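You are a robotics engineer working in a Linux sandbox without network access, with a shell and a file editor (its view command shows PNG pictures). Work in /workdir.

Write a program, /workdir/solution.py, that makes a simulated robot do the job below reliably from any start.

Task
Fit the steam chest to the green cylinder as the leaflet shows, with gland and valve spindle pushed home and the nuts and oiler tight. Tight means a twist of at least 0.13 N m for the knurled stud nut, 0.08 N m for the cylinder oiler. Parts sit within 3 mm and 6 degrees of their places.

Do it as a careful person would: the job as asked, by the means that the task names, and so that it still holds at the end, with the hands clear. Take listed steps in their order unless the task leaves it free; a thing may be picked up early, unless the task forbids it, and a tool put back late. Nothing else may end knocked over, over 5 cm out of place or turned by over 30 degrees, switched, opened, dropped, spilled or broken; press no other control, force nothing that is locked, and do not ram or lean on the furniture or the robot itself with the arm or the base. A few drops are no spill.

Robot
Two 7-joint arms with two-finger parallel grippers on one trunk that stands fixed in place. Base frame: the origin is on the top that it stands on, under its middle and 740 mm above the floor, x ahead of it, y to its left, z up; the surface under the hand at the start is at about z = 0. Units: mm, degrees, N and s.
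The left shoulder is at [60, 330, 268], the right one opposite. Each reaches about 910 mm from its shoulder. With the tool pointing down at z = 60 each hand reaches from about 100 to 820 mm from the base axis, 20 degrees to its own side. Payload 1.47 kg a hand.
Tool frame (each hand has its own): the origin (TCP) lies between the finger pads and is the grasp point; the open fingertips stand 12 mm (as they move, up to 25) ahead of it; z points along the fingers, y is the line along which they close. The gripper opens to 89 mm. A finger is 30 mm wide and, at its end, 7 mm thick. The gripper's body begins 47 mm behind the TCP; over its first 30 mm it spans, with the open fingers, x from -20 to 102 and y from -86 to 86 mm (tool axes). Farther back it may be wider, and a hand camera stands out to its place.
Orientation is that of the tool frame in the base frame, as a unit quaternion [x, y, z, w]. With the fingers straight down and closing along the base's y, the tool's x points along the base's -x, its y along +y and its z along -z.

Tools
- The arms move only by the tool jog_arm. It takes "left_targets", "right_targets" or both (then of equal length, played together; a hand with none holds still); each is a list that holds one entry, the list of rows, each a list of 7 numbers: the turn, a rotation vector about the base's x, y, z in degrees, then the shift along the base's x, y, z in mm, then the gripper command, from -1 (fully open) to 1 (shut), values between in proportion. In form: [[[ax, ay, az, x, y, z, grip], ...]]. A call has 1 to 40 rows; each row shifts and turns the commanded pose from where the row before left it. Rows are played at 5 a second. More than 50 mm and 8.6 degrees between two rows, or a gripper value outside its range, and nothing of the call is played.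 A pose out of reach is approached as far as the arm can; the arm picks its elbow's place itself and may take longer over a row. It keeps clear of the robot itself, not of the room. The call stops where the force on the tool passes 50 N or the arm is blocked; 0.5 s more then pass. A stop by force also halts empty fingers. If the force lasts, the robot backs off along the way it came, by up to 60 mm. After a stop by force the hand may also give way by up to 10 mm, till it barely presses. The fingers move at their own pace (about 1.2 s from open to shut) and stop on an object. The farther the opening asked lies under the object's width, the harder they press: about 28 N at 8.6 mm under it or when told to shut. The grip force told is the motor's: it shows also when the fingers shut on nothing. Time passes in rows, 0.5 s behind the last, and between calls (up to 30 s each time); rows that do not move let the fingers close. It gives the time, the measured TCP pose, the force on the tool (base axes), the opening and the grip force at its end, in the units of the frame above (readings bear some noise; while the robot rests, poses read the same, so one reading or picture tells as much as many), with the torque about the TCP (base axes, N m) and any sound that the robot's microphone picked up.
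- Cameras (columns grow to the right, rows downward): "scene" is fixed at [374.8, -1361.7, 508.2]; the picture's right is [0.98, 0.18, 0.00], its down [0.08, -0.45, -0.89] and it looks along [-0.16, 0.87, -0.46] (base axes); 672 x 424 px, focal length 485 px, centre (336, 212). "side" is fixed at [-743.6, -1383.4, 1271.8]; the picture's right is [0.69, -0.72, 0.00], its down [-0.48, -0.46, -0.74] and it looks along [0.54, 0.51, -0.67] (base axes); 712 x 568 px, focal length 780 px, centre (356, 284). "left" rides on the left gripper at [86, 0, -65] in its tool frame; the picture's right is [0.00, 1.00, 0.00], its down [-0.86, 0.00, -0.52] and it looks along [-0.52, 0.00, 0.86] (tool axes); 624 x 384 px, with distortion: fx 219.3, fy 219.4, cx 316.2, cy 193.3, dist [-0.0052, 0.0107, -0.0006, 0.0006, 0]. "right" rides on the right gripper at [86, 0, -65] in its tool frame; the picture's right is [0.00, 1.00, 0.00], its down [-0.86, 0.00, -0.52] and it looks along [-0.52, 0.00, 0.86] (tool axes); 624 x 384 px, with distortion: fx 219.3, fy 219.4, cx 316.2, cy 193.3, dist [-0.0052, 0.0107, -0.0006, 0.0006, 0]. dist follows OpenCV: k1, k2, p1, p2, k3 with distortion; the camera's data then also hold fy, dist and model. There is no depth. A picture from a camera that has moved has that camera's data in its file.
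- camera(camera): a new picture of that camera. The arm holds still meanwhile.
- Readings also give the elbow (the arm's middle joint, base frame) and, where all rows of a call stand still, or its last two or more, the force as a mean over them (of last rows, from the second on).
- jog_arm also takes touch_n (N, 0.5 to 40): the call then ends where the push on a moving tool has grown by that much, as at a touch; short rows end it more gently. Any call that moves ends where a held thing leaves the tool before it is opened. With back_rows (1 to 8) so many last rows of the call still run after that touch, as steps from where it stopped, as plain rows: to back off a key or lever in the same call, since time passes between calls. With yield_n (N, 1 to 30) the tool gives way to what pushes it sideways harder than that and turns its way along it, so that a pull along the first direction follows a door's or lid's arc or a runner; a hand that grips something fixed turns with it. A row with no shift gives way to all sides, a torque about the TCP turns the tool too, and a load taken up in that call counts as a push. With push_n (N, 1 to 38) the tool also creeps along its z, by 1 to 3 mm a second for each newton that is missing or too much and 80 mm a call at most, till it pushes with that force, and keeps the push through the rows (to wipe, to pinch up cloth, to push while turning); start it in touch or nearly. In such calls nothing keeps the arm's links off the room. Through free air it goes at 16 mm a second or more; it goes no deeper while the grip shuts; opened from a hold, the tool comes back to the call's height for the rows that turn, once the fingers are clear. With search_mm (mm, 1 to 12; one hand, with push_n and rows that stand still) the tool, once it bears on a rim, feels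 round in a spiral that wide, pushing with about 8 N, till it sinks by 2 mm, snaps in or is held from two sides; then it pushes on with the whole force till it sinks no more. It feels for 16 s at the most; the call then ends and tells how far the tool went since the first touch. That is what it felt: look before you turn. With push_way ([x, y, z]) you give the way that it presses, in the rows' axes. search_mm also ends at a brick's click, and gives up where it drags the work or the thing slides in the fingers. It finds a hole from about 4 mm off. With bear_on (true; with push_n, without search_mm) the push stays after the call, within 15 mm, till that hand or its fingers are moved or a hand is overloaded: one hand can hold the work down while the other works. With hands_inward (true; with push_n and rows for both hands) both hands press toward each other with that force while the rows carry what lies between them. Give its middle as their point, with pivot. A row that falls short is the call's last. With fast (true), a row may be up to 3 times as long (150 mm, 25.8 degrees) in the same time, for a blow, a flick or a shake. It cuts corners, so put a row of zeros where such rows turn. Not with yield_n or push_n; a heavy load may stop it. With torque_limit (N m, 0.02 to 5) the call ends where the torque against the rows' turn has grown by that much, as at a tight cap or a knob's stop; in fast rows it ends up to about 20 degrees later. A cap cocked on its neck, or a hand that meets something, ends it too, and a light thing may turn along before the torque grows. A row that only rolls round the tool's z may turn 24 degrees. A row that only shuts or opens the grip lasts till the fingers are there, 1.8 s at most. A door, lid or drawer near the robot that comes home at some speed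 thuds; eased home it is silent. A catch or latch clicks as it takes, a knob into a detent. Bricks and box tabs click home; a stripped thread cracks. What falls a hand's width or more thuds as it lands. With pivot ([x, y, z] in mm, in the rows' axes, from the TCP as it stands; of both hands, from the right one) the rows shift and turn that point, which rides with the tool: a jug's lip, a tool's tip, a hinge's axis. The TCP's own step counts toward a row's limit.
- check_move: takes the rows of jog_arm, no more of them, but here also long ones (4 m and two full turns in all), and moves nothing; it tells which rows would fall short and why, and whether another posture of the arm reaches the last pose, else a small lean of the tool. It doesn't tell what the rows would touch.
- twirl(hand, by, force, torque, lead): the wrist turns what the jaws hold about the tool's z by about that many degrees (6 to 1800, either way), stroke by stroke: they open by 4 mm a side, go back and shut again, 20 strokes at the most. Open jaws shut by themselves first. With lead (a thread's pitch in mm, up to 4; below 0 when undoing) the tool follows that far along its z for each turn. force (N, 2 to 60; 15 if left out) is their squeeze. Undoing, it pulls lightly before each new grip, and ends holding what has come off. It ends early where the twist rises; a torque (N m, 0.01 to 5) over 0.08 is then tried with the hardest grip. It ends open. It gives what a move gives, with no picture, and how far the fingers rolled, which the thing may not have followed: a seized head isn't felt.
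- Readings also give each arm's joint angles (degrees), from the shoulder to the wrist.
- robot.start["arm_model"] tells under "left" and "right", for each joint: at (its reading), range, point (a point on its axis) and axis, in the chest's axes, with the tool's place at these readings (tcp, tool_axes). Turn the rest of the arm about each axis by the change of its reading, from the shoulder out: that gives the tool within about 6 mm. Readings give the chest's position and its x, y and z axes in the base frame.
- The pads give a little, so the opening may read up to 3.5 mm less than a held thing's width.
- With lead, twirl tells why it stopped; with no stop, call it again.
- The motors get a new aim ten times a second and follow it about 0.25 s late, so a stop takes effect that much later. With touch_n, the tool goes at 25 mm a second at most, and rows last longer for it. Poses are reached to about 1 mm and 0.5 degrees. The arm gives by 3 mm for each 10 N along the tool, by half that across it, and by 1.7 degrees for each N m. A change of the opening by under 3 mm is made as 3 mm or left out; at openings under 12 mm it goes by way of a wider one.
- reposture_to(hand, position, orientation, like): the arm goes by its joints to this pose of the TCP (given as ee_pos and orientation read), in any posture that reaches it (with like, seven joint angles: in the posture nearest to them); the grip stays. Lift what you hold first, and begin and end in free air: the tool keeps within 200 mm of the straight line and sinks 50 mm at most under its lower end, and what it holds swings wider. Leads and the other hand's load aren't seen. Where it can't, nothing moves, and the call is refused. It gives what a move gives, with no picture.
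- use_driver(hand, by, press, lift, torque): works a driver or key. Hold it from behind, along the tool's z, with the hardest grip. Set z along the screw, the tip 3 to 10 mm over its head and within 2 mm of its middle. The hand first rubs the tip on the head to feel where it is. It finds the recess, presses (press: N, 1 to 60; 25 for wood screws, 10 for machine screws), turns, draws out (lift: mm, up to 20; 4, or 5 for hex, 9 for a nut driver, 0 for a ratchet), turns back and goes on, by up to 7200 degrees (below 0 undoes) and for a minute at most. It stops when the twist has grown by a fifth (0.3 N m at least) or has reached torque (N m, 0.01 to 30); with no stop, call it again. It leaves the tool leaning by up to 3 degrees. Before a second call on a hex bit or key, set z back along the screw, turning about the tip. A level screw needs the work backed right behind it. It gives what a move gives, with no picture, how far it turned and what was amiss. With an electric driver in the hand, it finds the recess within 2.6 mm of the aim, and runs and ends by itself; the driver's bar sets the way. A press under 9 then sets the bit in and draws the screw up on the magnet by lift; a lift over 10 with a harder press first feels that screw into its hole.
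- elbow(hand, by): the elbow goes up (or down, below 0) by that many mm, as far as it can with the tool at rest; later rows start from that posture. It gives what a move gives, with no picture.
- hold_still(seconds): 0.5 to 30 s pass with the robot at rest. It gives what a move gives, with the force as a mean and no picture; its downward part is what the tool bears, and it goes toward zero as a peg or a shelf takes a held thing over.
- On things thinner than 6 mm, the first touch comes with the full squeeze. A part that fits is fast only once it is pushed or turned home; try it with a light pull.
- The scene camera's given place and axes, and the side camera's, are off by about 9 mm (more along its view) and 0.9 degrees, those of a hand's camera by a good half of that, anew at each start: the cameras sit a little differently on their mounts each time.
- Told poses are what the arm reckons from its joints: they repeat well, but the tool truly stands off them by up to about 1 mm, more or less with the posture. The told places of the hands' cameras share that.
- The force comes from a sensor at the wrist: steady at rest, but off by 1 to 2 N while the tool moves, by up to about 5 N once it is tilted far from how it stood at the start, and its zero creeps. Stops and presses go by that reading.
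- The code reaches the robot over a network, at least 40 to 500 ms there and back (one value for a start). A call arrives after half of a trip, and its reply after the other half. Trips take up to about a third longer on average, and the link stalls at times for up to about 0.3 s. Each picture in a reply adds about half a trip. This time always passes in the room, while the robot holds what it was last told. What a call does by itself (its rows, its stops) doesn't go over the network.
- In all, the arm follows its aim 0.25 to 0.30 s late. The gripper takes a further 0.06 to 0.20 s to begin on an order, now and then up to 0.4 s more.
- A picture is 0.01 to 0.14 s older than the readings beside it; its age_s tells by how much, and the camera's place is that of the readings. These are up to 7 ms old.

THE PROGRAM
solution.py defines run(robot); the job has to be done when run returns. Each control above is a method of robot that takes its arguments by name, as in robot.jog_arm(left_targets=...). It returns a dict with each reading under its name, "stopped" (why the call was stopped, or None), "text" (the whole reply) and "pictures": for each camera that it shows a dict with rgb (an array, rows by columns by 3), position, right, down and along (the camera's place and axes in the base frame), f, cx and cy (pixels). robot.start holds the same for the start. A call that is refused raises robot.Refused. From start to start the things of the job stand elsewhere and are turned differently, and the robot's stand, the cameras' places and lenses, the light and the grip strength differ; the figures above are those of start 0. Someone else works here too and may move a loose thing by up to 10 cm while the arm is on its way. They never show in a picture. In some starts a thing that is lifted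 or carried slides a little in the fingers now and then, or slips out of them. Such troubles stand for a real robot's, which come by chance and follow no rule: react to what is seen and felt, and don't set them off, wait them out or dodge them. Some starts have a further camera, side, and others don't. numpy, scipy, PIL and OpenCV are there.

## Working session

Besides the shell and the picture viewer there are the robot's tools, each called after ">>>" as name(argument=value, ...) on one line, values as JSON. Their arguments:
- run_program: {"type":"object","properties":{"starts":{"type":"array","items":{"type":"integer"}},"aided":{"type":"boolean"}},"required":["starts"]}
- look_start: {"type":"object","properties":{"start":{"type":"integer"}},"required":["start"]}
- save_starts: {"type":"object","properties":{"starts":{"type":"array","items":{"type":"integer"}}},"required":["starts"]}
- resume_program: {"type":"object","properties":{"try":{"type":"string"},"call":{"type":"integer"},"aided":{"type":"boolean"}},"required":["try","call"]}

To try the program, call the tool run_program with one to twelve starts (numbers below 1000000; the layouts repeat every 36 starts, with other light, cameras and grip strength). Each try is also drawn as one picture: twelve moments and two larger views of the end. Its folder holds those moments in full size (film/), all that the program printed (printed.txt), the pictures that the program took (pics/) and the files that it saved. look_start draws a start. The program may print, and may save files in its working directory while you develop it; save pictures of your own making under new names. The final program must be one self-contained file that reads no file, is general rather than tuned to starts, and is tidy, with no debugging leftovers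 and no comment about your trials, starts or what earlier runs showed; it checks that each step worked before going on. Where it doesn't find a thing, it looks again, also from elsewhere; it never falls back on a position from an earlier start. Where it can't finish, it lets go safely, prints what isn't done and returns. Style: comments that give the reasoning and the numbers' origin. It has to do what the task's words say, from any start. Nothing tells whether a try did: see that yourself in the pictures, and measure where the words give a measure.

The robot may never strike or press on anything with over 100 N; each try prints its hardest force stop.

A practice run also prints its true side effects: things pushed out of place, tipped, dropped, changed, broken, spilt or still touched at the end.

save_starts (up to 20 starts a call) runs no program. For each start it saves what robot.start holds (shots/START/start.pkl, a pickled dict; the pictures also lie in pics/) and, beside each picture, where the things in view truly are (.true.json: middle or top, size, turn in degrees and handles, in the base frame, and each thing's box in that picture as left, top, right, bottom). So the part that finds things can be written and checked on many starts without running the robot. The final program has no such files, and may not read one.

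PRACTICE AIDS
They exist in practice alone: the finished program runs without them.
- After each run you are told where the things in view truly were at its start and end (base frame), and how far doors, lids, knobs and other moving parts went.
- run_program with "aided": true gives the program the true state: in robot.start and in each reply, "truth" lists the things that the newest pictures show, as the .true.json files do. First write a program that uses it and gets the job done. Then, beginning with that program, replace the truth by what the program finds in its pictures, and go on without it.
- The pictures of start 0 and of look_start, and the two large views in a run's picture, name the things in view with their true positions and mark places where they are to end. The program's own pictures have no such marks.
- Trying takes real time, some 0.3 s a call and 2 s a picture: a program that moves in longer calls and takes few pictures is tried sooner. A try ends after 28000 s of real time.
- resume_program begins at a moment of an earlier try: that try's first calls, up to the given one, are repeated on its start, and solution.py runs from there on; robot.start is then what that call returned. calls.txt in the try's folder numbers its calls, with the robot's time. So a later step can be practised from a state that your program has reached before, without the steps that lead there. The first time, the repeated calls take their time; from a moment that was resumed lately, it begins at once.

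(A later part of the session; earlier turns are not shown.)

```bash
cd /workdir; mkdir -p dev; cat > dev/lay.py <<'E'
import json,pickle,glob,numpy as np
def things(s):
    out=[]
    for f in glob.glob(f'/workdir/shots/{s}/pics/*.true.json'):
        for t in json.load(open(f))['things']:
            if not any(o['name']==t['name'] and o['centre']==t['centre'] for o in out): out.append(t)
    return out
if __name__=='__main__':
  for s in range(36):
    T=things(s); st=pickle.load(open(f'/workdir/shots/{s}/start.pkl','rb'))
    print('==',s,list(st['pictures']),'L',st['left_ee_pos'],'R',st['right_ee_pos'],'scene',st['pictures']['scene']['position'], st['pictures']['left']['rgb'].shape, st['pictures']['left']['f'])
    print('   '+'; '.join(f"{t['name'].split()[-1]} {t['centre'][0]:.0f},{t['centre'][1]:.0f} y{t['yaw']:.0f}"+(f" t{t['tilt']}" if t['tilt'] else '') for t in sorted(T,key=lambda t:t['name'])))
E
python3 dev/lay.py
```

```text
== 0 ['scene', 'right', 'left', 'side'] L [523.8, -20.5, 285.8] R [68.4, -730.4, 298.8] scene [  374.8 -1361.7   508.2] (384, 624, 3) 219.3
   gland 203,-331 y115; cover 373,-343 y100; gasket 180,-193 y-80; gasket 274,-177 y-80; oiler 68,-787 y15 t86; cap 381,5 y-90; bush 356,80 y-90; nut 441,65 y-90; nut 373,-879 y-91; nut 186,-572 y-175; nut 353,-837 y57; nut 269,-718 y-98; valve 175,-475 y32; rest 115,-688 y-117; chest 90,-546 y-114; spindle 117,-686 y-117 t15
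== 1 ['scene', 'right', 'left', 'side'] L [359.4, 291.4, 316.1] R [389.9, -34.5, 335.0] scene [278.5 978.3 422. ] (384, 624, 3) 219.3
   gland 458,-149 y120; cover 367,289 y-88; gasket 338,426 y-89; gasket 434,427 y-89; oiler 342,-30 y-76 t86; cap 381,605 y-90; rack 386,427 y-89; cylinder 296,96 y-90; nut 398,-52 y-10; nut 168,-207 y66; nut 186,-156 y-127; nut 184,-17 y116; leaflet 596,157 y-91; valve 220,320 y-33; chest 162,66 y41; spindle 98,-102 y-102 t15
== 2 ['scene', 'right', 'left', 'side'] L [390.7, -18.8, 366.6] R [372.4, -488.2, 314.5] scene [546.  598.1 398.6] (384, 624, 3) 219.3
   gland 323,-354 y119; cover 429,-310 y-108; gasket 154,67 y-100; gasket 249,50 y-100; oiler 382,-403 y152 t86; rack 202,58 y-100; cylinder 296,-204 y-90; nut 109,-398 y63; nut 387,-48 y86; nut 463,-526 y104; nut 71,-519 y10; leaflet 600,-211 y-88; valve 453,2 y-2; rest 204,-477 y-109; chest 117,-194 y-13; spindle 205,-475 y-109 t15
== 3 ['scene', 'right', 'left', 'side'] L [318.9, -31.8, 365.3] R [68.4, -730.3, 378.8] scene [ -140.7 -1211.7   417.1] (384, 624, 3) 219.3
   gland 106,-561 y-25; cover 417,-287 y-43; gasket 296,-99 y-117; gasket 382,-143 y-117; oiler 91,-673 y87 t86; cap 381,105 y-90; bush 356,180 y-90; rack 339,-121 y-117; nut 218,-610 y-157; nut 154,-501 y-131; nut 397,-439 y-45; nut 380,-642 y-67; valve 474,-52 y33; chest 113,-168 y112; spoke 256,125 y1; spindle 272,-578 y-92 t15
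== 4 ['scene', 'right', 'left', 'side'] L [462.7, -12.1, 349.7] R [413.2, -489.6, 273.8] scene [ 242.2  -67.7 1053.1] (384, 624, 3) 219.3
   gland 294,-80 y159; cover 418,-303 y-67; gasket 151,141 y-111; gasket 240,108 y-111; oiler 189,-238 y45 t86; cylinder 296,-204 y-90; nut 207,-118 y31; nut 324,-470 y-73; nut 289,-425 y-33; nut 394,-419 y-115; leaflet 601,-168 y-91; valve 119,-235 y-7; rest 178,-356 y-70; chest 438,-135 y103; spindle 178,-352 y-70 t15
== 5 ['scene', 'right', 'left', 'side'] L [420.1, 193.6, 289.8] R [409.9, -215.2, 304.8] scene [ 184.6 -839.9  420.7] (384, 624, 3) 219.3
   gland 337,-248 y81; cover 332,-135 y-175; gasket 208,308 y-84; gasket 303,318 y-84; oiler 440,-246 y30 t86; rack 255,313 y-84; cylinder 296,-4 y-90; nut 471,-3 y140; nut 140,20 y61; nut 409,60 y-169; nut 244,-230 y-122; leaflet 610,1 y-90; valve 186,191 y128; rest 280,-327 y-91; chest 375,160 y-134; spindle 280,-324 y-91 t15
== 6 ['scene', 'right', 'left', 'side'] L [400.3, 231.8, 332.9] R [364.1, -144.4, 353.8] scene [ 432.7 -813.7  532.6] (384, 624, 3) 219.3
   gland 295,-309 y-133; cover 415,61 y86; gasket 260,311 y-66; gasket 347,350 y-66; oiler 184,-403 y-109 t86; rack 304,330 y-66; cylinder 296,-4 y-90; nut 367,-121 y-16; nut 197,-22 y7; nut 156,-119 y-116; nut 203,-189 y21; leaflet 601,-12 y-90; valve 350,158 y67; rest 283,-166 y-113; chest 131,162 y-1; spindle 285,-164 y-113 t15
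== 7 ['scene', 'right', 'left', 'side'] L [439.1, 147.0, 297.2] R [359.2, -156.9, 346.5] scene [ 430.  -850.   509.1] (384, 624, 3) 219.3
   gland 231,-424 y96; cover 426,21 y-20; gasket 211,353 y-96; gasket 306,343 y-96; oiler 313,-317 y44 t86; rack 259,348 y-96; cylinder 296,-4 y-90; nut 362,-239 y-150; nut 378,-128 y-49; nut 386,148 y-72; nut 209,-3 y-26; leaflet 601,25 y-92; valve 108,22 y-36; rest 208,-296 y-83; chest 153,117 y-48; spindle 209,-293 y-83 t15
== 8 ['scene', 'right', 'left', 'side'] L [428.7, 174.1, 304.3] R [425.7, -181.3, 285.5] scene [ 237.6 -812.   457.2] (384, 624, 3) 219.3
   gland 111,-86 y-71; cover 91,99 y-53; gasket 275,239 y-79; gasket 369,256 y-79; oiler 300,-160 y133 t86; rack 322,247 y-79; cylinder 296,-4 y-90; nut 376,-71 y-110; nut 266,-304 y134; nut 201,-66 y-150; nut 410,145 y152; leaflet 575,84 y-88; valve 198,48 y-130; rest 230,-214 y-79; chest 409,7 y92; spindle 230,-211 y-79 t15
== 9 ['scene', 'right', 'left', 'side'] L [395.6, 239.9, 284.6] R [448.6, -111.9, 269.3] scene [-91.1  14.4 778. ] (384, 624, 3) 219.3
   gland 392,-4 y155; cover 408,163 y-177; gasket 302,287 y-63; gasket 387,331 y-63; oiler 294,-158 y-13 t86; cap 381,505 y-90; rack 344,309 y-63; cylinder 296,-4 y-90; nut 83,80 y-102; nut 312,-280 y147; nut 261,162 y160; nut 262,-207 y-48; leaflet 596,-4 y-92; valve 171,-6 y-137; chest 155,185 y145; spindle 117,-203 y-67 t15
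== 10 ['scene', 'right', 'left', 'side'] L [386.7, 60.4, 302.8] R [413.0, -363.4, 291.8] scene [599.5 619.4 378.2] (384, 624, 3) 219.3
   gland 459,-164 y163; cover 266,-42 y79; gasket 246,115 y-103; gasket 340,93 y-103; oiler 87,-498 y95 t86; rack 293,104 y-103; cylinder 296,-204 y-90; nut 355,-351 y-154; nut 383,-281 y103; nut 308,-351 y85; nut 274,-412 y-4; leaflet 604,-152 y-92; valve 335,192 y86; rest 197,-423 y-81; chest 94,-129 y149; spindle 197,-420 y-81 t15
== 11 ['scene', 'right', 'left', 'side'] L [433.7, 160.2, 278.9] R [354.5, -166.3, 346.2] scene [  38.5 -972.   397.9] (384, 624, 3) 219.3
   gland 422,-236 y12; cover 342,85 y-87; gasket 186,223 y-91; gasket 282,222 y-91; oiler 344,-462 y60 t86; cap 381,405 y-90; rack 234,223 y-91; cylinder 296,-104 y-90; nut 494,-282 y104; nut 211,-35 y-91; nut 148,-364 y146; nut 201,-145 y123; leaflet 598,-18 y-90; valve 468,246 y174; chest 420,-87 y-125; spindle 214,-368 y-69 t15
== 12 ['scene', 'right', 'left', 'side'] L [319.5, -24.8, 378.7] R [68.2, -730.3, 300.9] scene [   75.1 -1185.2   348.4] (384, 624, 3) 219.3
   gland 364,-385 y177; cover 357,-164 y-156; gasket 167,-13 y-73; gasket 259,15 y-73; oiler 84,-550 y3 t86; gear -44,-985 y-56; rack 213,1 y-73; gear 81,-990 y-73; nut 265,-585 y106; nut 264,-675 y-173; nut 407,-489 y-71; nut 344,-497 y165; valve 272,-472 y48; rest 175,-593 y-85; chest 159,-191 y46; spindle 175,-590 y-85 t15
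== 13 ['scene', 'right', 'left', 'side'] L [379.2, 98.1, 313.9] R [411.7, -278.0, 329.5] scene [113.7 793.5 437.3] (384, 624, 3) 219.3
   gland 197,-180 y177; cover 386,75 y97; gasket 328,263 y-119; gasket 411,215 y-119; oiler 353,-352 y4 t86; rack 370,239 y-119; cylinder 296,-104 y-90; nut 404,-109 y-80; nut 520,-329 y49; nut 194,-81 y43; nut 180,-277 y-164; leaflet 597,-5 y-92; valve 146,-32 y61; rest 199,-367 y-118; chest 236,51 y16; spindle 201,-365 y-118 t15
== 14 ['scene', 'right', 'left', 'side'] L [462.3, 26.6, 359.7] R [374.1, -272.5, 353.7] scene [384.2 656.  475.1] (384, 624, 3) 219.3
   gland 428,-311 y-97; cover 413,63 y-161; gasket 119,131 y-121; gasket 201,82 y-121; oiler 308,-407 y-77 t86; cylinder 296,-104 y-90; nut 364,-220 y-8; nut 208,-175 y-1; nut 185,-112 y94; nut 242,-251 y140; leaflet 608,-176 y-90; valve 318,87 y137; rest 215,-362 y-101; chest 168,-39 y-175; spindle 216,-359 y-101 t15
== 15 ['scene', 'right', 'left', 'side'] L [462.8, -3.6, 350.8] R [68.7, -730.4, 299.6] scene [ 435.6 -299.8 1066.1] (384, 624, 3) 219.3
   gland 331,-453 y-71; cover 390,-130 y102; gasket 171,-20 y-91; gasket 267,-21 y-91; oiler 331,-400 y-82 t86; cap 331,155 y-90; gear -44,-985 y-56; gear 81,-990 y-73; nut 336,-353 y-2; nut 215,-547 y21; nut 212,-613 y-62; nut 163,-456 y139; valve 205,-179 y-144; rest 62,-513 y-120; chest 77,-161 y-129; spindle 64,-511 y-120 t15
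== 16 ['scene', 'right', 'left', 'side'] L [362.3, 287.9, 334.1] R [381.1, -89.1, 337.3] scene [ 310.3 -789.9  537.8] (384, 624, 3) 219.3
   gland 535,-208 y-34; cover 445,251 y-98; gasket 205,318 y-67; gasket 293,356 y-67; oiler 384,-307 y101 t86; cap 381,505 y-90; rack 249,337 y-67; cylinder 296,-4 y-90; nut 174,-2 y-77; nut 125,-60 y105; nut 278,-248 y-59; nut 426,-90 y-21; leaflet 594,61 y-90; valve 277,189 y123; chest 423,96 y-175; spindle 108,-178 y-89 t15
== 17 ['scene', 'right', 'left', 'side'] L [319.4, -26.9, 379.0] R [375.2, -425.2, 351.7] scene [ 402.3 -993.2  488.2] (384, 624, 3) 219.3
   gland 438,-398 y36; cover 443,36 y-80; gasket 116,66 y-96; gasket 211,56 y-96; oiler 376,-276 y99 t86; rack 163,61 y-96; cylinder 296,-204 y-90; nut 449,-84 y-21; nut 150,-197 y145; nut 385,-114 y-34; nut 271,-498 y-87; leaflet 595,-255 y-92; valve 178,-263 y-55; rest 169,-473 y-70; chest 175,-114 y-29; spindle 169,-470 y-70 t15
== 18 ['scene', 'right', 'left', 'side'] L [383.2, 259.5, 375.4] R [385.9, -69.0, 359.6] scene [ 402.  -827.7  434. ] (384, 624, 3) 219.3
   gland 358,-73 y-32; cover 353,128 y-89; gasket 230,350 y-95; gasket 326,342 y-95; oiler 141,-3 y43 t86; rack 278,346 y-95; cylinder 246,46 y-90; nut 347,-363 y-41; nut 323,-173 y-74; nut 361,37 y-148; nut 418,23 y14; leaflet 541,91 y-90; valve 401,211 y-78; rest 221,-153 y-79; chest 22,127 y59; spindle 221,-150 y-79 t15
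== 19 ['scene', 'right', 'left', 'side'] L [342.4, 189.9, 361.4] R [444.0, -128.5, 281.8] scene [  61.8 -955.9  361.6] (384, 624, 3) 219.3
   gland 379,-221 y-126; cover 452,172 y-3; gasket 225,229 y-84; gasket 320,239 y-84; oiler 390,-94 y-78 t86; cap 381,405 y-90; rack 273,234 y-84; cylinder 296,-104 y-90; nut 209,-462 y-120; nut 446,-58 y150; nut 471,-382 y-56; nut 186,-132 y64; leaflet 602,-102 y-90; valve 528,238 y-78; chest 288,81 y141; spindle 191,-351 y-106 t15
== 20 ['scene', 'right', 'left', 'side'] L [342.4, 190.7, 366.8] R [373.4, -120.4, 338.6] scene [-92.7   1.8 775.4] (384, 624, 3) 219.3
   gland 333,-365 y-154; cover 404,176 y-51; gasket 363,335 y-99; gasket 458,320 y-99; oiler 384,-57 y120 t86; rack 410,328 y-99; cylinder 296,-4 y-90; nut 364,-142 y172; nut 184,-27 y40; nut 438,-174 y119; nut 119,-108 y49; leaflet 598,20 y-88; valve 98,30 y-113; rest 288,-264 y-123; chest 155,133 y-66; spindle 290,-261 y-123 t15
== 21 ['scene', 'right', 'left', 'side'] L [376.4, 107.8, 298.9] R [445.6, -321.1, 286.9] scene [ 535.7 -848.7  405.9] (384, 624, 3) 219.3
   gland 113,-96 y82; cover 380,-47 y-37; gasket 293,180 y-107; gasket 385,151 y-107; oiler 38,-144 y-153 t86; rack 339,166 y-107; cylinder 246,-154 y-90; nut 237,-282 y132; nut 384,-145 y-138; nut 160,-65 y166; nut 104,-189 y-105; leaflet 554,-208 y-89; valve 429,45 y97; rest 214,-402 y-65; chest 117,49 y-7; spindle 214,-399 y-65 t15
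== 22 ['scene', 'right', 'left', 'side'] L [389.2, -43.0, 294.8] R [394.3, -452.3, 291.4] scene [  337.2 -1185.8   327.8] (384, 624, 3) 219.3
   gland 410,-177 y-24; cover 160,-196 y-175; gasket 139,15 y-89; gasket 235,17 y-89; oiler 56,-438 y77 t86; rack 187,16 y-89; cylinder 296,-304 y-90; nut 201,-298 y108; nut 450,-126 y-115; nut 392,-126 y178; nut 307,-421 y-29; leaflet 600,-396 y-93; valve 339,14 y72; rest 248,-621 y-106; chest 468,26 y-38; spindle 250,-619 y-106 t15
== 23 ['scene', 'right', 'left', 'side'] L [402.3, 229.0, 286.3] R [385.7, -68.3, 343.2] scene [487.2 908.1 494.9] (384, 624, 3) 219.3
   gland 198,61 y-43; cover 361,143 y97; gasket 306,271 y-94; gasket 402,264 y-94; oiler 385,18 y-107 t86; rack 354,267 y-94; cylinder 296,-4 y-90; nut 100,-105 y-109; nut 299,-274 y83; nut 505,-263 y26; nut 107,-252 y48; leaflet 559,117 y-91; valve 137,410 y36; rest 355,-169 y-98; chest 194,149 y-157; spindle 356,-166 y-98 t15
== 24 ['scene', 'right', 'left', 'side'] L [517.1, -26.7, 280.7] R [68.6, -730.5, 309.4] scene [ -243.1 -1697.3   438.4] (384, 624, 3) 219.3
   gland 211,-604 y-92; cover 419,-337 y-54; gasket 257,-138 y-88; gasket 353,-134 y-88; oiler 362,-890 y141 t86; cap 381,55 y-90; bush 356,130 y-90; nut 441,115 y-90; nut 437,-422 y50; nut 157,-677 y-35; nut 138,-610 y162; nut 164,-430 y129; board 356,130 y-90; valve 333,-44 y90; chest 277,-263 y-46; spindle 302,-621 y-53 t15
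== 25 ['scene', 'right', 'left', 'side'] L [318.4, -31.1, 364.8] R [69.0, -730.3, 301.0] scene [ -125.  -1124.8   403.2] (384, 624, 3) 219.3
   gland 142,-582 y18; cover 329,-158 y-5; gasket 245,53 y-93; gasket 341,49 y-93; oiler 196,-447 y145 t86; gear 6,-935 y-56; rack 293,51 y-93; gear 131,-940 y-73; nut 189,-301 y62; nut 341,-528 y120; nut 440,-398 y-100; nut 382,-667 y164; valve 199,-222 y-55; rest 287,-570 y-87; chest 130,-97 y154; spindle 287,-567 y-87 t15
== 26 ['scene', 'right', 'left', 'side'] L [383.1, 259.9, 335.2] R [318.7, -27.4, 373.6] scene [ 448.3 1007.   414.6] (384, 624, 3) 219.3
   gland 491,-192 y92; cover 426,99 y-126; gasket 251,312 y-125; gasket 329,257 y-125; oiler 334,-179 y-169 t86; rack 290,285 y-125; cylinder 296,96 y-90; nut 454,-1 y-26; nut 216,119 y28; nut 204,-150 y-136; nut 215,43 y-15; leaflet 607,79 y-89; valve 361,-93 y133; rest 270,-159 y-83; chest 132,464 y-93; spindle 271,-156 y-83 t15
== 27 ['scene', 'right', 'left', 'side'] L [544.6, 24.5, 278.1] R [345.6, -307.7, 346.7] scene [  283.4 -1053.5   427.2] (384, 624, 3) 219.3
   gland 116,-210 y21; cover 486,143 y22; gasket 216,122 y-85; gasket 312,130 y-85; oiler 300,-376 y85 t86; cap 381,305 y-90; rack 264,126 y-85; cylinder 296,-204 y-90; nut 231,-335 y-53; nut 205,-237 y-129; nut 167,-161 y10; nut 488,-491 y-56; leaflet 608,-175 y-89; valve 373,-61 y21; chest 176,-27 y44; spindle 148,-447 y-101 t15
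== 28 ['scene', 'right', 'left', 'side'] L [381.7, 88.2, 378.9] R [419.1, -272.5, 331.0] scene [ 585.  -840.3  539.8] (384, 624, 3) 219.3
   gland 68,-146 y98; cover 520,177 y-10; gasket 111,190 y-82; gasket 206,203 y-82; oiler 281,-387 y178 t86; rack 158,197 y-82; cylinder 296,-104 y-90; nut 286,-233 y113; nut 229,-246 y66; nut 152,-218 y158; nut 172,-151 y130; leaflet 567,-129 y-87; valve 411,-39 y122; rest 226,-375 y-90; chest 140,15 y132; spindle 227,-372 y-90 t15
== 29 ['scene', 'right', 'left', 'side'] L [512.3, 395.2, 274.5] R [379.8, -94.2, 368.7] scene [ 528.6 -754.5  523.7] (384, 624, 3) 219.3
   gland 145,48 y-127; cover 311,133 y-177; gasket 207,301 y-64; gasket 293,343 y-64; oiler 236,-139 y-62 t86; cap 381,505 y-90; bush 356,580 y-90; cylinder 296,-4 y-90; nut 441,565 y-90; nut 517,-256 y-98; nut 422,-164 y32; nut 329,-311 y-62; nut 37,-190 y-147; valve 415,-86 y-3; chest 157,161 y134; spindle 310,-196 y-109 t15
== 30 ['scene', 'right', 'left', 'side'] L [461.4, -31.1, 354.8] R [68.2, -730.4, 323.1] scene [ 530.3 -371.2 1029.5] (384, 624, 3) 219.3
   gland 429,-373 y42; cover 392,-279 y89; gasket 164,11 y-122; gasket 245,-40 y-122; oiler 288,-651 y53 t86; cap 381,155 y-90; gear 6,-985 y-56; gear 131,-990 y-73; nut 338,-600 y108; nut 212,-700 y-19; nut 234,-617 y100; nut 206,-432 y168; valve 205,-273 y-54; rest 102,-581 y-114; chest 215,-183 y33; spindle 104,-579 y-114 t15
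== 31 ['scene', 'right', 'left', 'side'] L [462.2, -25.2, 313.2] R [368.4, -549.3, 365.3] scene [ 580.7 -909.5  498.6] (384, 624, 3) 219.3
   gland 447,-230 y-41; cover 126,-209 y-32; gasket 248,164 y-111; gasket 337,129 y-111; oiler 320,-417 y14 t86; rack 293,147 y-111; cylinder 296,-204 y-90; nut 421,-102 y-52; nut 265,-453 y94; nut 261,-399 y-61; nut 380,-247 y-112; leaflet 591,-238 y-91; valve 341,-25 y68; rest 129,-455 y-116; chest 130,-15 y23; spindle 131,-453 y-116 t15
== 32 ['scene', 'right', 'left', 'side'] L [262.0, 675.8, 378.1] R [318.8, -33.1, 366.3] scene [ 454.  -735.   513.1] (384, 624, 3) 219.3
   gland 85,101 y98; cover 307,203 y11; gasket 202,330 y-75; gasket 295,354 y-75; oiler 331,-236 y-79 t86; cylinder 296,-4 y-90; nut 384,-113 y-129; nut 402,-264 y162; nut 370,-25 y-180; nut 506,-231 y-167; valve 145,198 y44; chest 122,-19 y93; spoke 256,681 y1; spoke 256,642 y0; spoke 256,603 y-1; spindle 111,-181 y-85 t15
== 33 ['scene', 'right', 'left', 'side'] L [366.9, 282.6, 342.6] R [380.2, -96.1, 334.0] scene [ 483.5 -686.   390.6] (384, 624, 3) 219.3
   gland 457,-23 y-30; cover 408,82 y107; gasket 239,314 y-79; gasket 334,331 y-79; oiler 122,-242 y-42 t86; rack 287,323 y-79; cylinder 296,-4 y-90; nut 366,-122 y61; nut 175,-52 y174; nut 205,157 y108; nut 200,62 y73; leaflet 610,48 y-90; valve 451,191 y-150; rest 260,-174 y-74; chest 81,131 y127; spindle 260,-171 y-74 t15
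== 34 ['scene', 'right', 'left', 'side'] L [463.1, -0.0, 313.6] R [68.8, -730.4, 324.3] scene [ -309.3 -1075.5   437. ] (384, 624, 3) 219.3
   gland 195,-490 y-79; cover 224,-188 y-65; gasket 296,-5 y-88; gasket 392,-1 y-88; oiler 176,-754 y-101 t86; cap 381,155 y-90; rack 344,-3 y-88; nut 165,-404 y159; nut 269,-466 y-134; nut 213,-302 y-8; nut 421,-387 y89; leaflet 564,-227 y-92; valve 61,-113 y99; rest 232,-625 y-68; chest 75,-511 y152; spindle 232,-622 y-68 t15
== 35 ['scene', 'right', 'left', 'side'] L [409.0, 216.4, 304.6] R [372.5, -121.4, 330.8] scene [ 339.6 -839.1  430.9] (384, 624, 3) 219.3
   gland 403,-299 y-90; cover 467,333 y28; gasket 176,202 y-106; gasket 268,177 y-106; oiler 162,-283 y119 t86; rack 222,190 y-106; cylinder 296,-4 y-90; nut 308,-145 y-86; nut 70,-53 y90; nut 87,11 y-25; nut 250,-166 y-77; leaflet 600,15 y-90; valve 291,294 y-24; rest 287,-276 y-66; chest 434,-54 y129; spindle 286,-273 y-66 t15
```

```bash
cd /workdir; cat > dev/mont.py <<'E'
import pickle,cv2,numpy as np,sys
cam=sys.argv[1]; ss=[int(a) for a in sys.argv[2].split(',')]; nc=int(sys.argv[3])
ims=[]
for s in ss:
    st=pickle.load(open(f'/workdir/shots/{s}/start.pkl','rb'))
    im=st['pictures'][cam]['rgb'][:,:,::-1].copy()
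    cv2.putText(im,str(s),(5,25),0,1,(0,0,255),2); ims.append(im)
h=max(i.shape[0] for i in ims); w=max(i.shape[1] for i in ims)
nr=-(-len(ims)//nc); M=np.zeros((nr*h,nc*w,3),np.uint8)
for k,i in enumerate(ims): M[k//nc*h:k//nc*h+i.shape[0],k%nc*w:k%nc*w+i.shape[1]]=i
cv2.imwrite('/workdir/dev/m.png',M)
E
python3 dev/mont.py side 2,4,5,6,7,8 3
```

```text
(no output)
```

View /workdir/dev/m.png

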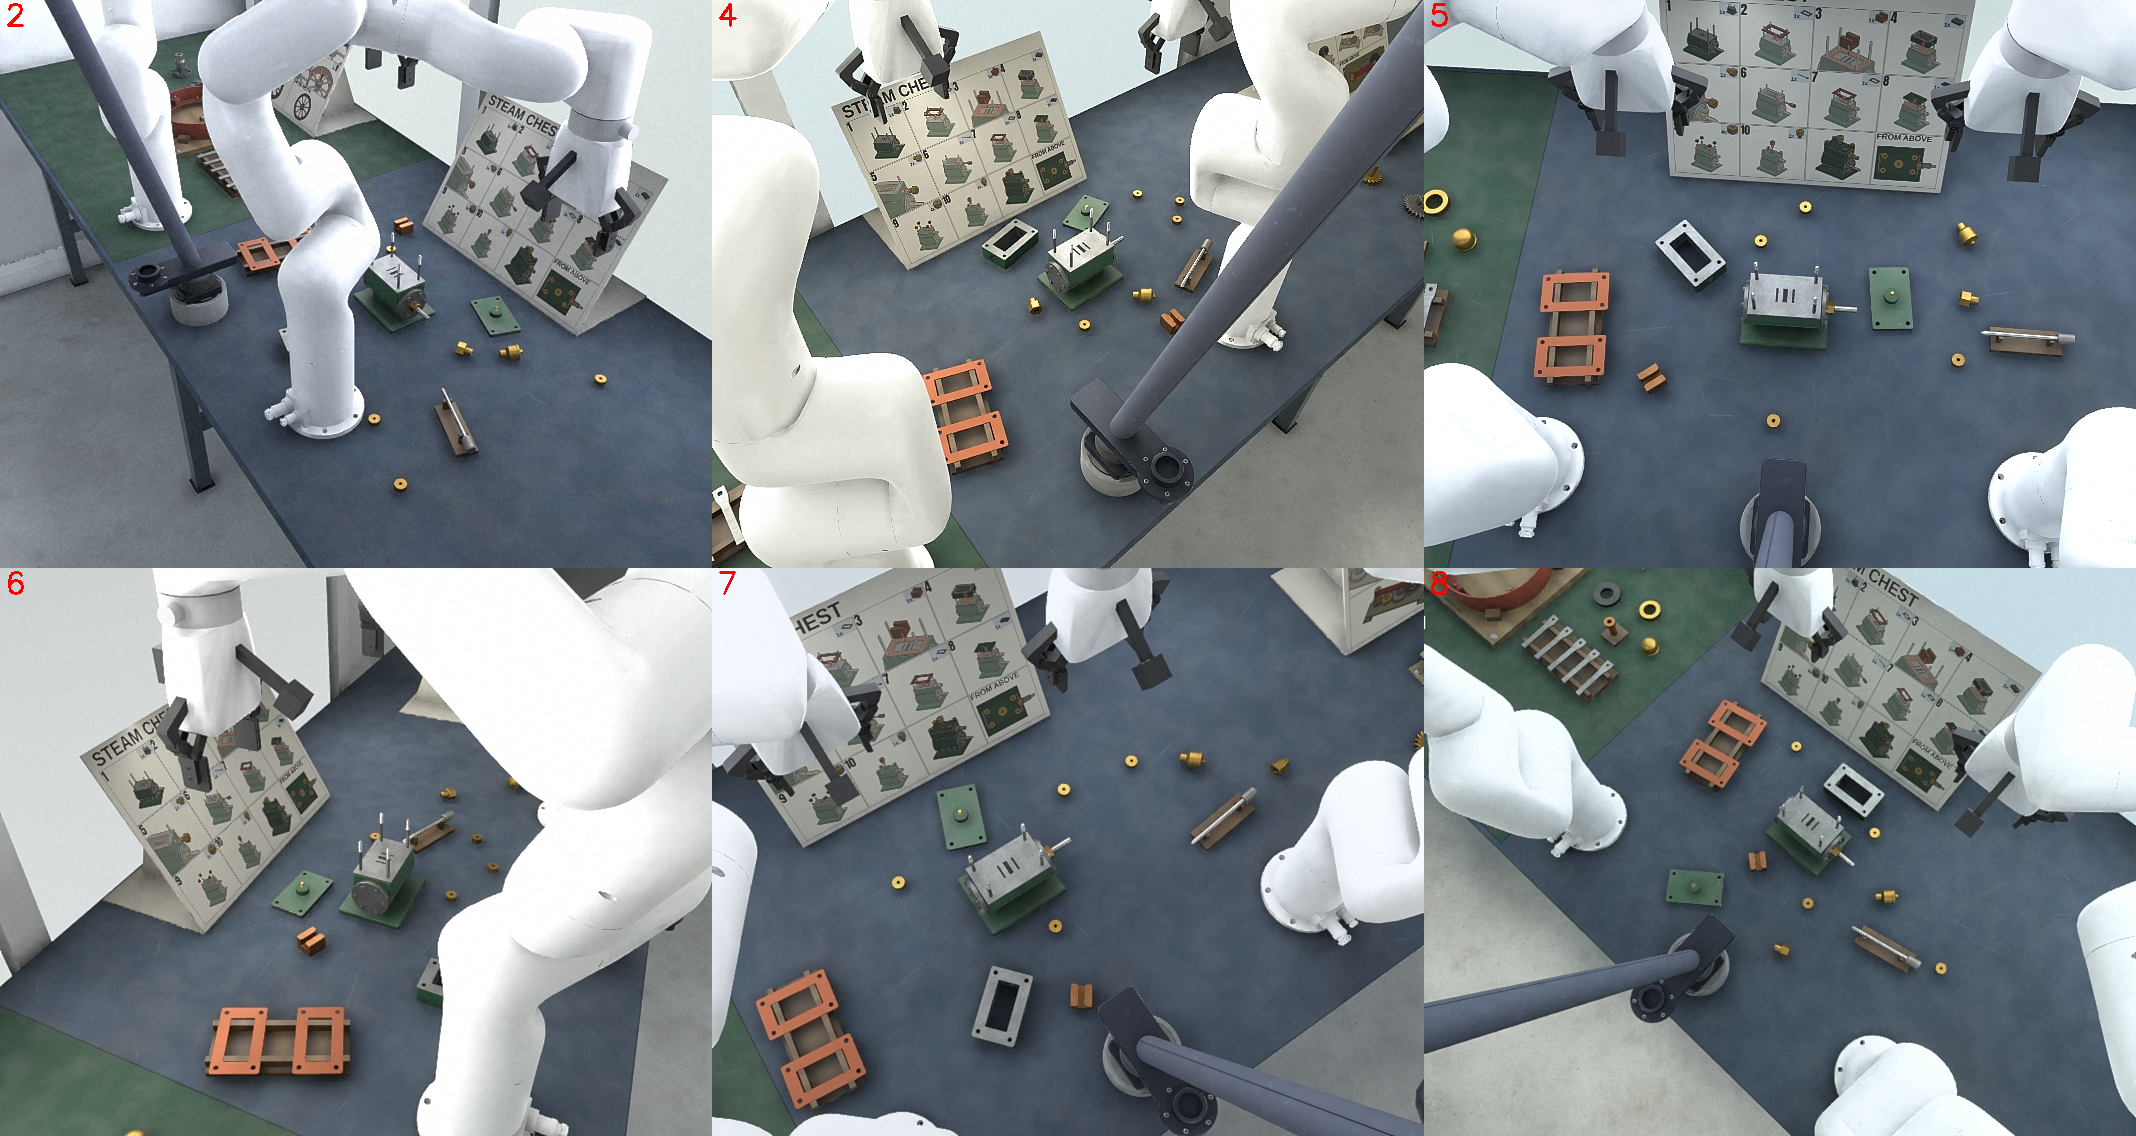

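```bash
cd /workdir; cat > dev/base0.py <<'E'
import numpy as np, cv2, pickle, time
from scipy.spatial.transform import Rotation as Rot
DOWN=Rot.from_quat([0,1,0,0])
def ori(yaw=0,pitch=0):
    return Rot.from_euler('z',yaw,degrees=True)*Rot.from_euler('y',-pitch,degrees=True)*DOWN
class R:
    def __init__(s,robot):
        s.r=robot; s.st=robot.start; s.g={'left':-1,'right':-1}; s.n=0
    def pos(s,h): return np.array(s.st[h+'_ee_pos'],float)
    def rot(s,h): return Rot.from_quat(s.st[h+'_orientation'])
    def rows(s,h,rows,**k):
        s.st=s.r.jog_arm(**{h+'_targets':[[list(map(float,r)) for r in rows]]},**k); return s.st
    def move(s,h,p=None,q=None,g=None,step=40,astep=8,**k):
        if g is not None: s.g[h]=g
        d=np.zeros(3) if p is None else np.array(p,float)-s.pos(h)
        w=np.zeros(3) if q is None else (q*s.rot(h).inv()).as_rotvec(degrees=True)
        n=max(1,int(np.ceil(max(np.linalg.norm(d)/step,np.linalg.norm(w)/astep))))
        rows=[[*(w/n),*(d/n),s.g[h]]]*n
        for i in range(0,n,40): s.rows(h,rows[i:i+40],**k)
        return s.st
    def cam(s,h,name=None):
        r=s.r.camera(camera=h); s.n+=1
        pickle.dump(r,open(f'{name or "c%03d"%s.n}.pkl','wb')); return r
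E
cat dev/base0.py > solution.py; cat >> solution.py <<'E'
def run(robot):
    b=R(robot)
    h='right'
    r=b.move('left',[350,330,330]); print(r['text'], r.keys(), r['pictures'].keys())
    n=np.array([-0.81,0,0.587]); 
    b.move(h,[400,-215,304],ori(0,23))
    q=ori(0,23)
    for u in (0.72,0.47,0.2):
      for y in (-150,-50,50,150):
        c=np.array([514+192*u,y,265*u])+n*150
        p=c-q.apply([86,0,-65])
        r=b.move(h,p,q); print(p,r[h+'_ee_pos'],r['stopped'],r['clock'])
        r=b.cam(h)
    print(r['text'])
E
```

```text
(no output)
```

>>> run_program(starts=[5], aided=true)

```text
start 5: the program ran to its end; ended at 34 s after 26 calls; force stops 0; side effects: none; picture: runs/004_start5/film.png
truly, at the start (base frame, mm): copper gasket middle [208.0, 308.0, 21.0], turned -84.0 degrees; steam chest middle [375.0, 160.0, 13.0], turned -134.0 degrees; slide valve middle [186.0, 191.0, 11.0], turned 128.0 degrees; brass gland middle [337.0, -248.0, 10.0], turned 81.0 degrees; valve spindle middle [280.0, -324.0, 25.0], turned -91.0 degrees; copper gasket middle [303.0, 318.0, 21.0], turned -84.0 degrees; chest cover middle [332.0, -135.0, 13.0], turned -175.0 degrees; cylinder oiler middle [440.0, -246.0, 12.0], turned 30.0 degrees; knurled stud nut middle [471.0, -3.0, 6.0], turned 140.0 degrees; knurled stud nut middle [140.0, 20.0, 6.0], turned 61.0 degrees; knurled stud nut middle [409.0, 60.0, 6.0], turned -169.0 degrees; knurled stud nut middle [244.0, -230.0, 6.0], turned -122.0 degrees; green cylinder middle [296.0, -4.0, 65.0], turned -90.0 degrees; leaflet middle [610.0, 1.0, 133.0], turned -90.0 degrees; spindle rest middle [280.0, -327.0, 14.0], turned -91.0 degrees; gasket rack middle [255.0, 313.0, 10.0],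 turned -84.0 degrees
truly, at the end (base frame, mm): copper gasket middle [208.0, 308.0, 21.0], turned -84.0 degrees; steam chest middle [375.0, 160.0, 13.0], turned -134.0 degrees; slide valve middle [186.0, 191.0, 11.0], turned 128.0 degrees; brass gland middle [337.0, -248.0, 10.0], turned 81.0 degrees; valve spindle middle [280.0, -324.0, 25.0], turned -91.0 degrees; copper gasket middle [303.0, 318.0, 21.0], turned -84.0 degrees; chest cover middle [332.0, -135.0, 13.0], turned -175.0 degrees; cylinder oiler middle [440.0, -246.0, 12.0], turned 30.0 degrees; knurled stud nut middle [471.0, -3.0, 6.0], turned 140.0 degrees; knurled stud nut middle [140.0, 20.0, 6.0], turned 61.0 degrees; knurled stud nut middle [409.0, 60.0, 6.0], turned -169.0 degrees; knurled stud nut middle [244.0, -230.0, 6.0], turned -122.0 degrees; leaflet middle [611.0, 1.0, 133.0], turned -90.0 degrees; green cylinder middle [296.0, -4.0, 65.0], turned -90.0 degrees; gasket rack middle [255.0, 313.0, 10.0], turned -84.0 degrees; domed hub cap middle [381.0, 505.0, 12.0], turned -90.0 degrees
clock: 1.6
left_ee_pos: [349.3, 330.0, 329.2]
left_orientation: [0.0, 1.0, -0.002, 0.001]
left_force: [0.0, -0.4, -0.1]
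left_wrist_torque: [0.06, -0.01, 0.0]
left_width: 88.7
left_grasp_force: 0.0
left_joint angles: [30.9, -40.9, -21.2, 132.5, -13.5, 86.4, -164.5]
left_elbow: [-62.8, 426.0, 522.2]
right_ee_pos: [409.9, -215.1, 304.8]
right_orientation: [0.0, 1.0, 0.0, 0.001]
right_force: [0.1, 0.1, 0.0]
right_wrist_torque: [-0.01, 0.02, 0.0]
right_width: 88.7
right_grasp_force: 0.1
right_joint angles: [78.9, -35.0, -46.5, 124.4, -24.9, 82.1, -138.3]
right_elbow: [71.0, -473.0, 529.0]
left joints allow a turn about the tool's z of: [80.0, -360.0]
chest position: [-0.1, -0.3, 267.9]
chest axes: [[1.0, 0.0001, 0.0], [-0.0001, 1.0, 0.0], [0.0, 0.0, 1.0]] dict_keys(['stopped', 'text', 'clock', 'left_ee_pos', 'left_orientation', 'left_force', 'left_wrist_torque', 'left_width', 'left_grasp_force', 'left_joint angles', 'left_elbow', 'right_ee_pos', 'right_orientation', 'right_force', 'right_wrist_torque', 'right_width', 'right_grasp_force', 'right_joint angles', 'right_elbow', "left joints allow a turn about the tool's z of", 'chest position', 'chest axes', 'truth', 'pictures']) dict_keys([])
[ 635.30094075 -150.          252.62006158] [635.5, -150.5, 252.3] None 5.5
[635.30094075 -50.         252.62006158] [635.4, -49.8, 252.4] None 7.7
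[635.30094075  50.         252.62006158] [634.7, 50.0, 253.3] None 9.7
[635.30094075 150.         252.62006158] [634.8, 150.2, 253.4] None 11.7
[ 587.30094075 -150.          186.37006158] [588.2, -149.8, 184.9] None 15.5
[587.30094075 -50.         186.37006158] [587.7, -50.5, 186.9] None 18.4
[587.30094075  50.         186.37006158] [587.0, 50.6, 186.1] None 20.5
[587.30094075 150.         186.37006158] [586.8, 148.8, 185.7] None 22.6
[ 535.46094075 -150.          114.82006158] [536.6, -149.4, 115.6] None 26.5
[535.46094075 -50.         114.82006158] [534.9, -50.9, 114.4] None 29.3
[535.46094075  50.         114.82006158] [535.8, 50.0, 114.6] None 31.3
[535.46094075 150.         114.82006158] [534.8, 150.0, 114.2] None 33.4
taken
```

```bash
cd /workdir/runs/004_start5; ls . pics film; cat calls.txt | head; cat > /workdir/dev/mp.py <<'E'
import cv2,numpy as np,sys
# montage: nc scale files...
nc=int(sys.argv[1]); sc=float(sys.argv[2]); crop=None; fs=sys.argv[3:]
if fs[0].startswith('c='): crop=[int(a) for a in fs[0][2:].split(',')]; fs=fs[1:]
ims=[]
for f in fs:
    im=cv2.imread(f)
    if crop: im=im[crop[1]:crop[3],crop[0]:crop[2]]
    im=cv2.resize(im,None,fx=sc,fy=sc,interpolation=cv2.INTER_CUBIC if sc>1 else cv2.INTER_AREA)
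    cv2.putText(im,f.split('/')[-1][:-4],(5,18),0,.6,(0,0,255),2); ims.append(im)
h=max(i.shape[0] for i in ims); w=max(i.shape[1] for i in ims)
nr=-(-len(ims)//nc); M=np.zeros((nr*h,nc*w,3),np.uint8)
for k,i in enumerate(ims): M[k//nc*h:k//nc*h+i.shape[0],k%nc*w:k%nc*w+i.shape[1]]=i
cv2.imwrite('/workdir/dev/m.png',M)
E
python3 /workdir/dev/mp.py 3 1 $(ls pics/*right.png | tail -12)
```

```text
.:
c001.pkl
c002.pkl
c003.pkl
c004.pkl
c005.pkl
c006.pkl
c007.pkl
c008.pkl
c009.pkl
c010.pkl
c011.pkl
c012.pkl
calls.txt
film
film.png
pics
printed.txt
solution.py

film:
00_0s.png
01_6s.png
02_6s.png
03_12s.png
04_12s.png
05_18s.png
06_18s.png
07_26s.png
08_26s.png
09_32s.png
10_32s.png
11_34s.png

pics:
000_left.json
000_left.png
000_right.json
000_right.png
000_scene.json
000_scene.png
000_side.json
000_side.png
005_right.json
005_right.png
007_right.json
007_right.png
009_right.json
009_right.png
012_right.json
012_right.png
014_right.json
014_right.png
017_right.json
017_right.png
019_right.json
019_right.png
021_right.json
021_right.png
024_right.json
024_right.png
026_right.json
026_right.png
028_right.json
028_right.png
031_right.json
031_right.png
1 1.6 s jog_arm
2 3.1 s jog_arm
3 5.5 s jog_arm
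4 5.9 s camera
5 7.7 s jog_arm
6 8.0 s camera
7 9.7 s jog_arm
8 10.0 s camera
9 11.7 s jog_arm
10 12.1 s camera
```

View /workdir/dev/m.png

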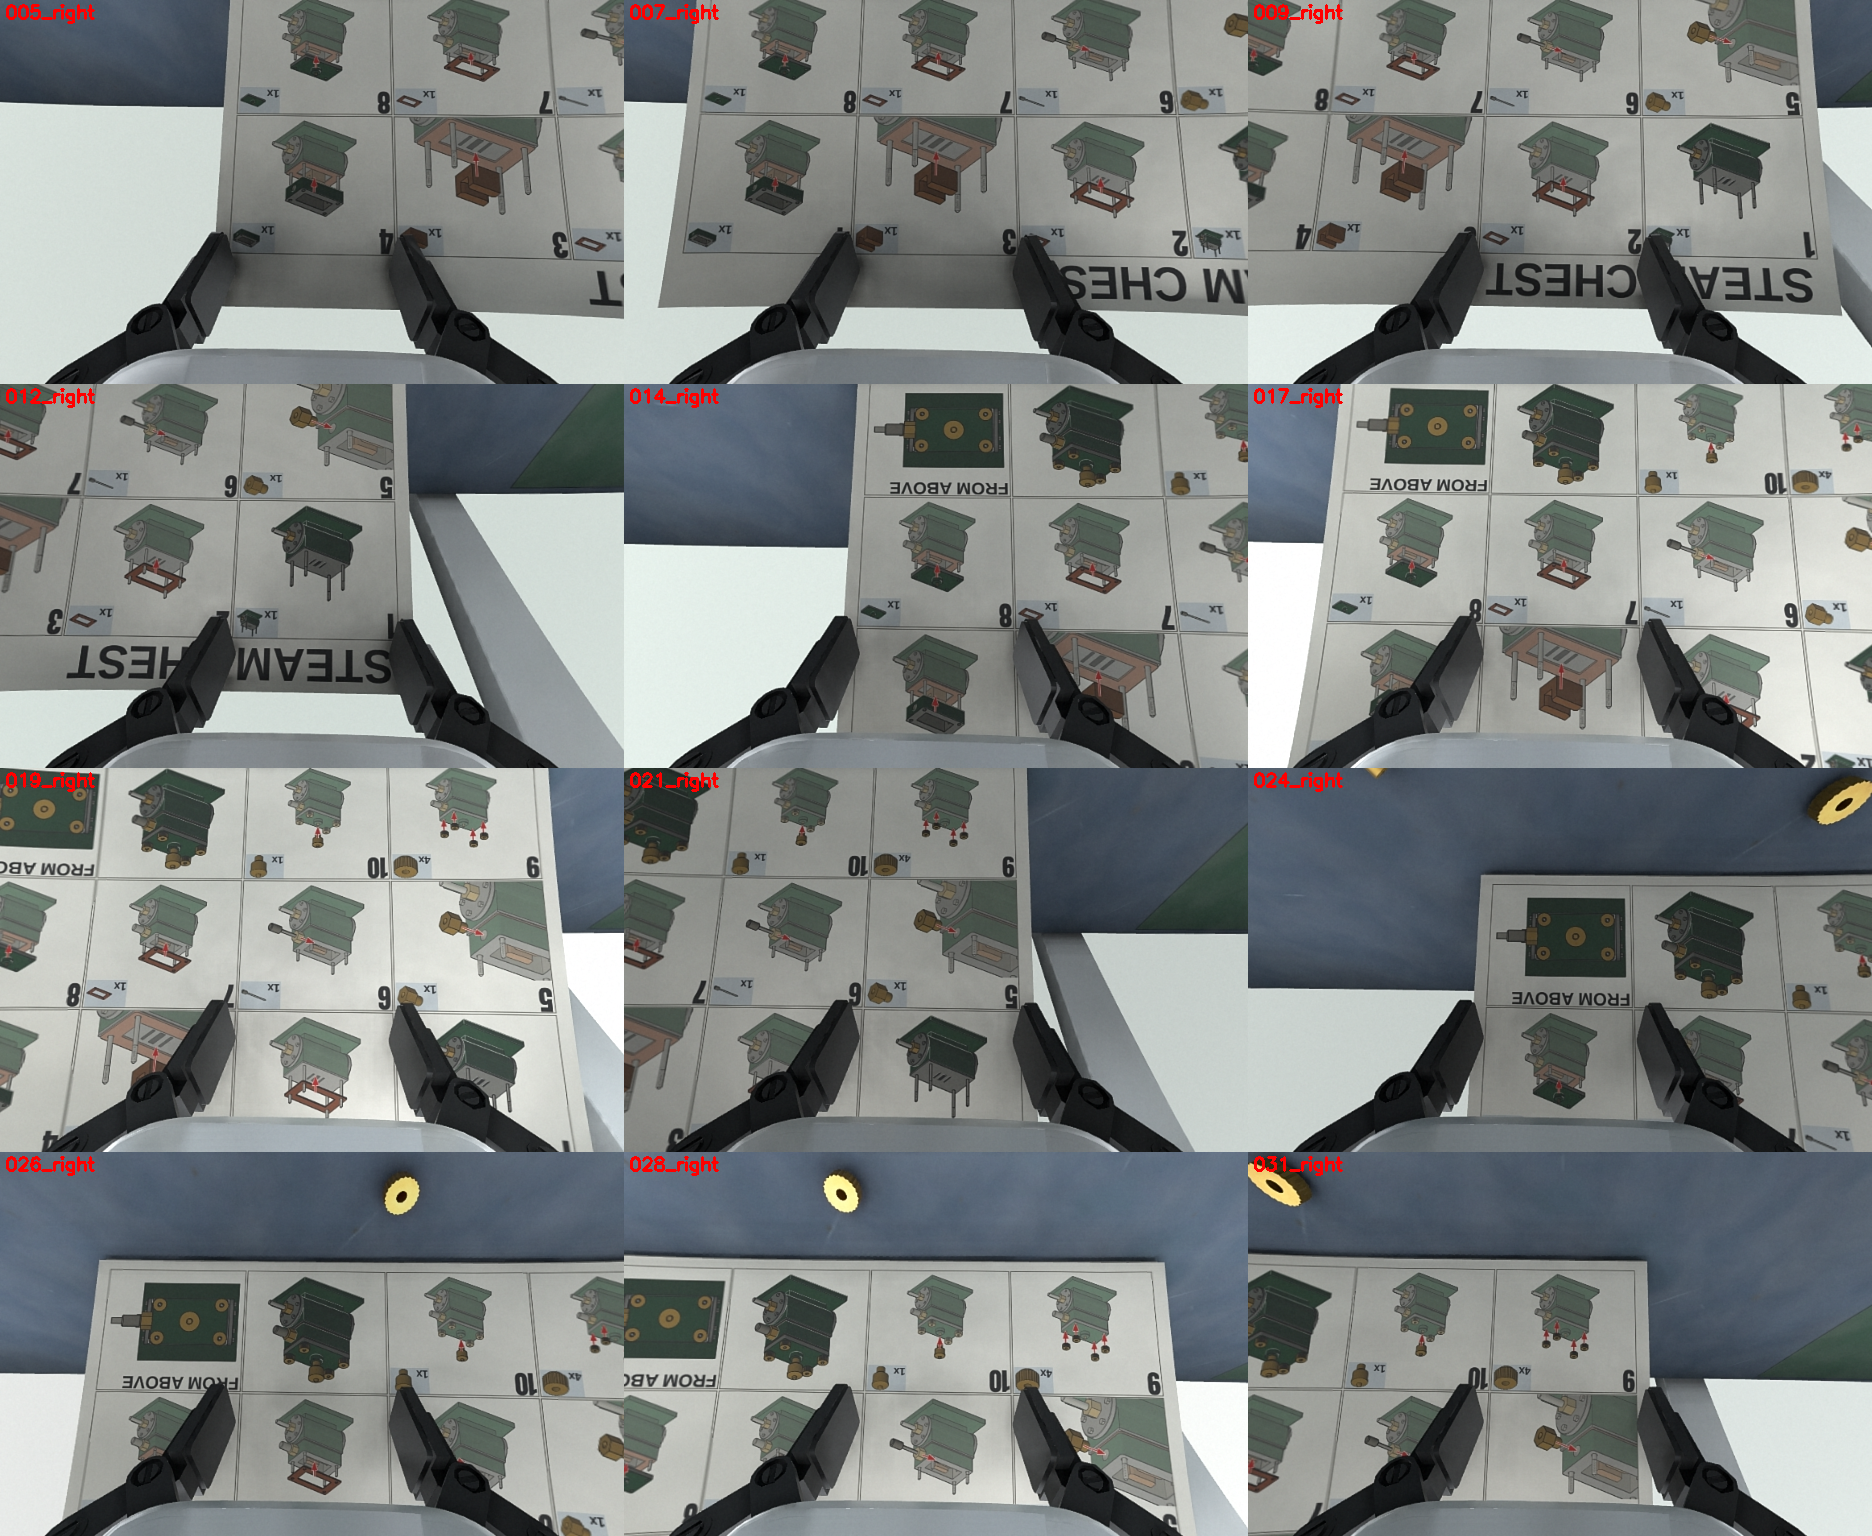

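```bash
cd /workdir/runs/004_start5/pics; python3 - <<'E'
import cv2,numpy as np
def c(f,x0,y0,w=160,h=135):
    im=cv2.imread(f+'_right.png')[y0:y0+h,x0:x0+w]
    return cv2.resize(im[::-1,::-1],None,fx=3,fy=3,interpolation=cv2.INTER_CUBIC)
P=[c('012',235,115),c('009',235,118),c('007',235,118),c('005',235,118),c('021',235,110),c('019',235,112),c('017',235,110),c('014',235,110),c('031',90,110),c('028',230,108),c('026',232,108),c('024',235,112)]
M=np.vstack([np.hstack(P[i:i+4]) for i in (0,4,8)])
cv2.imwrite('/workdir/dev/m.png',np.clip(M*1.3,0,255).astype(np.uint8))
E
```

```text
(no output)
```

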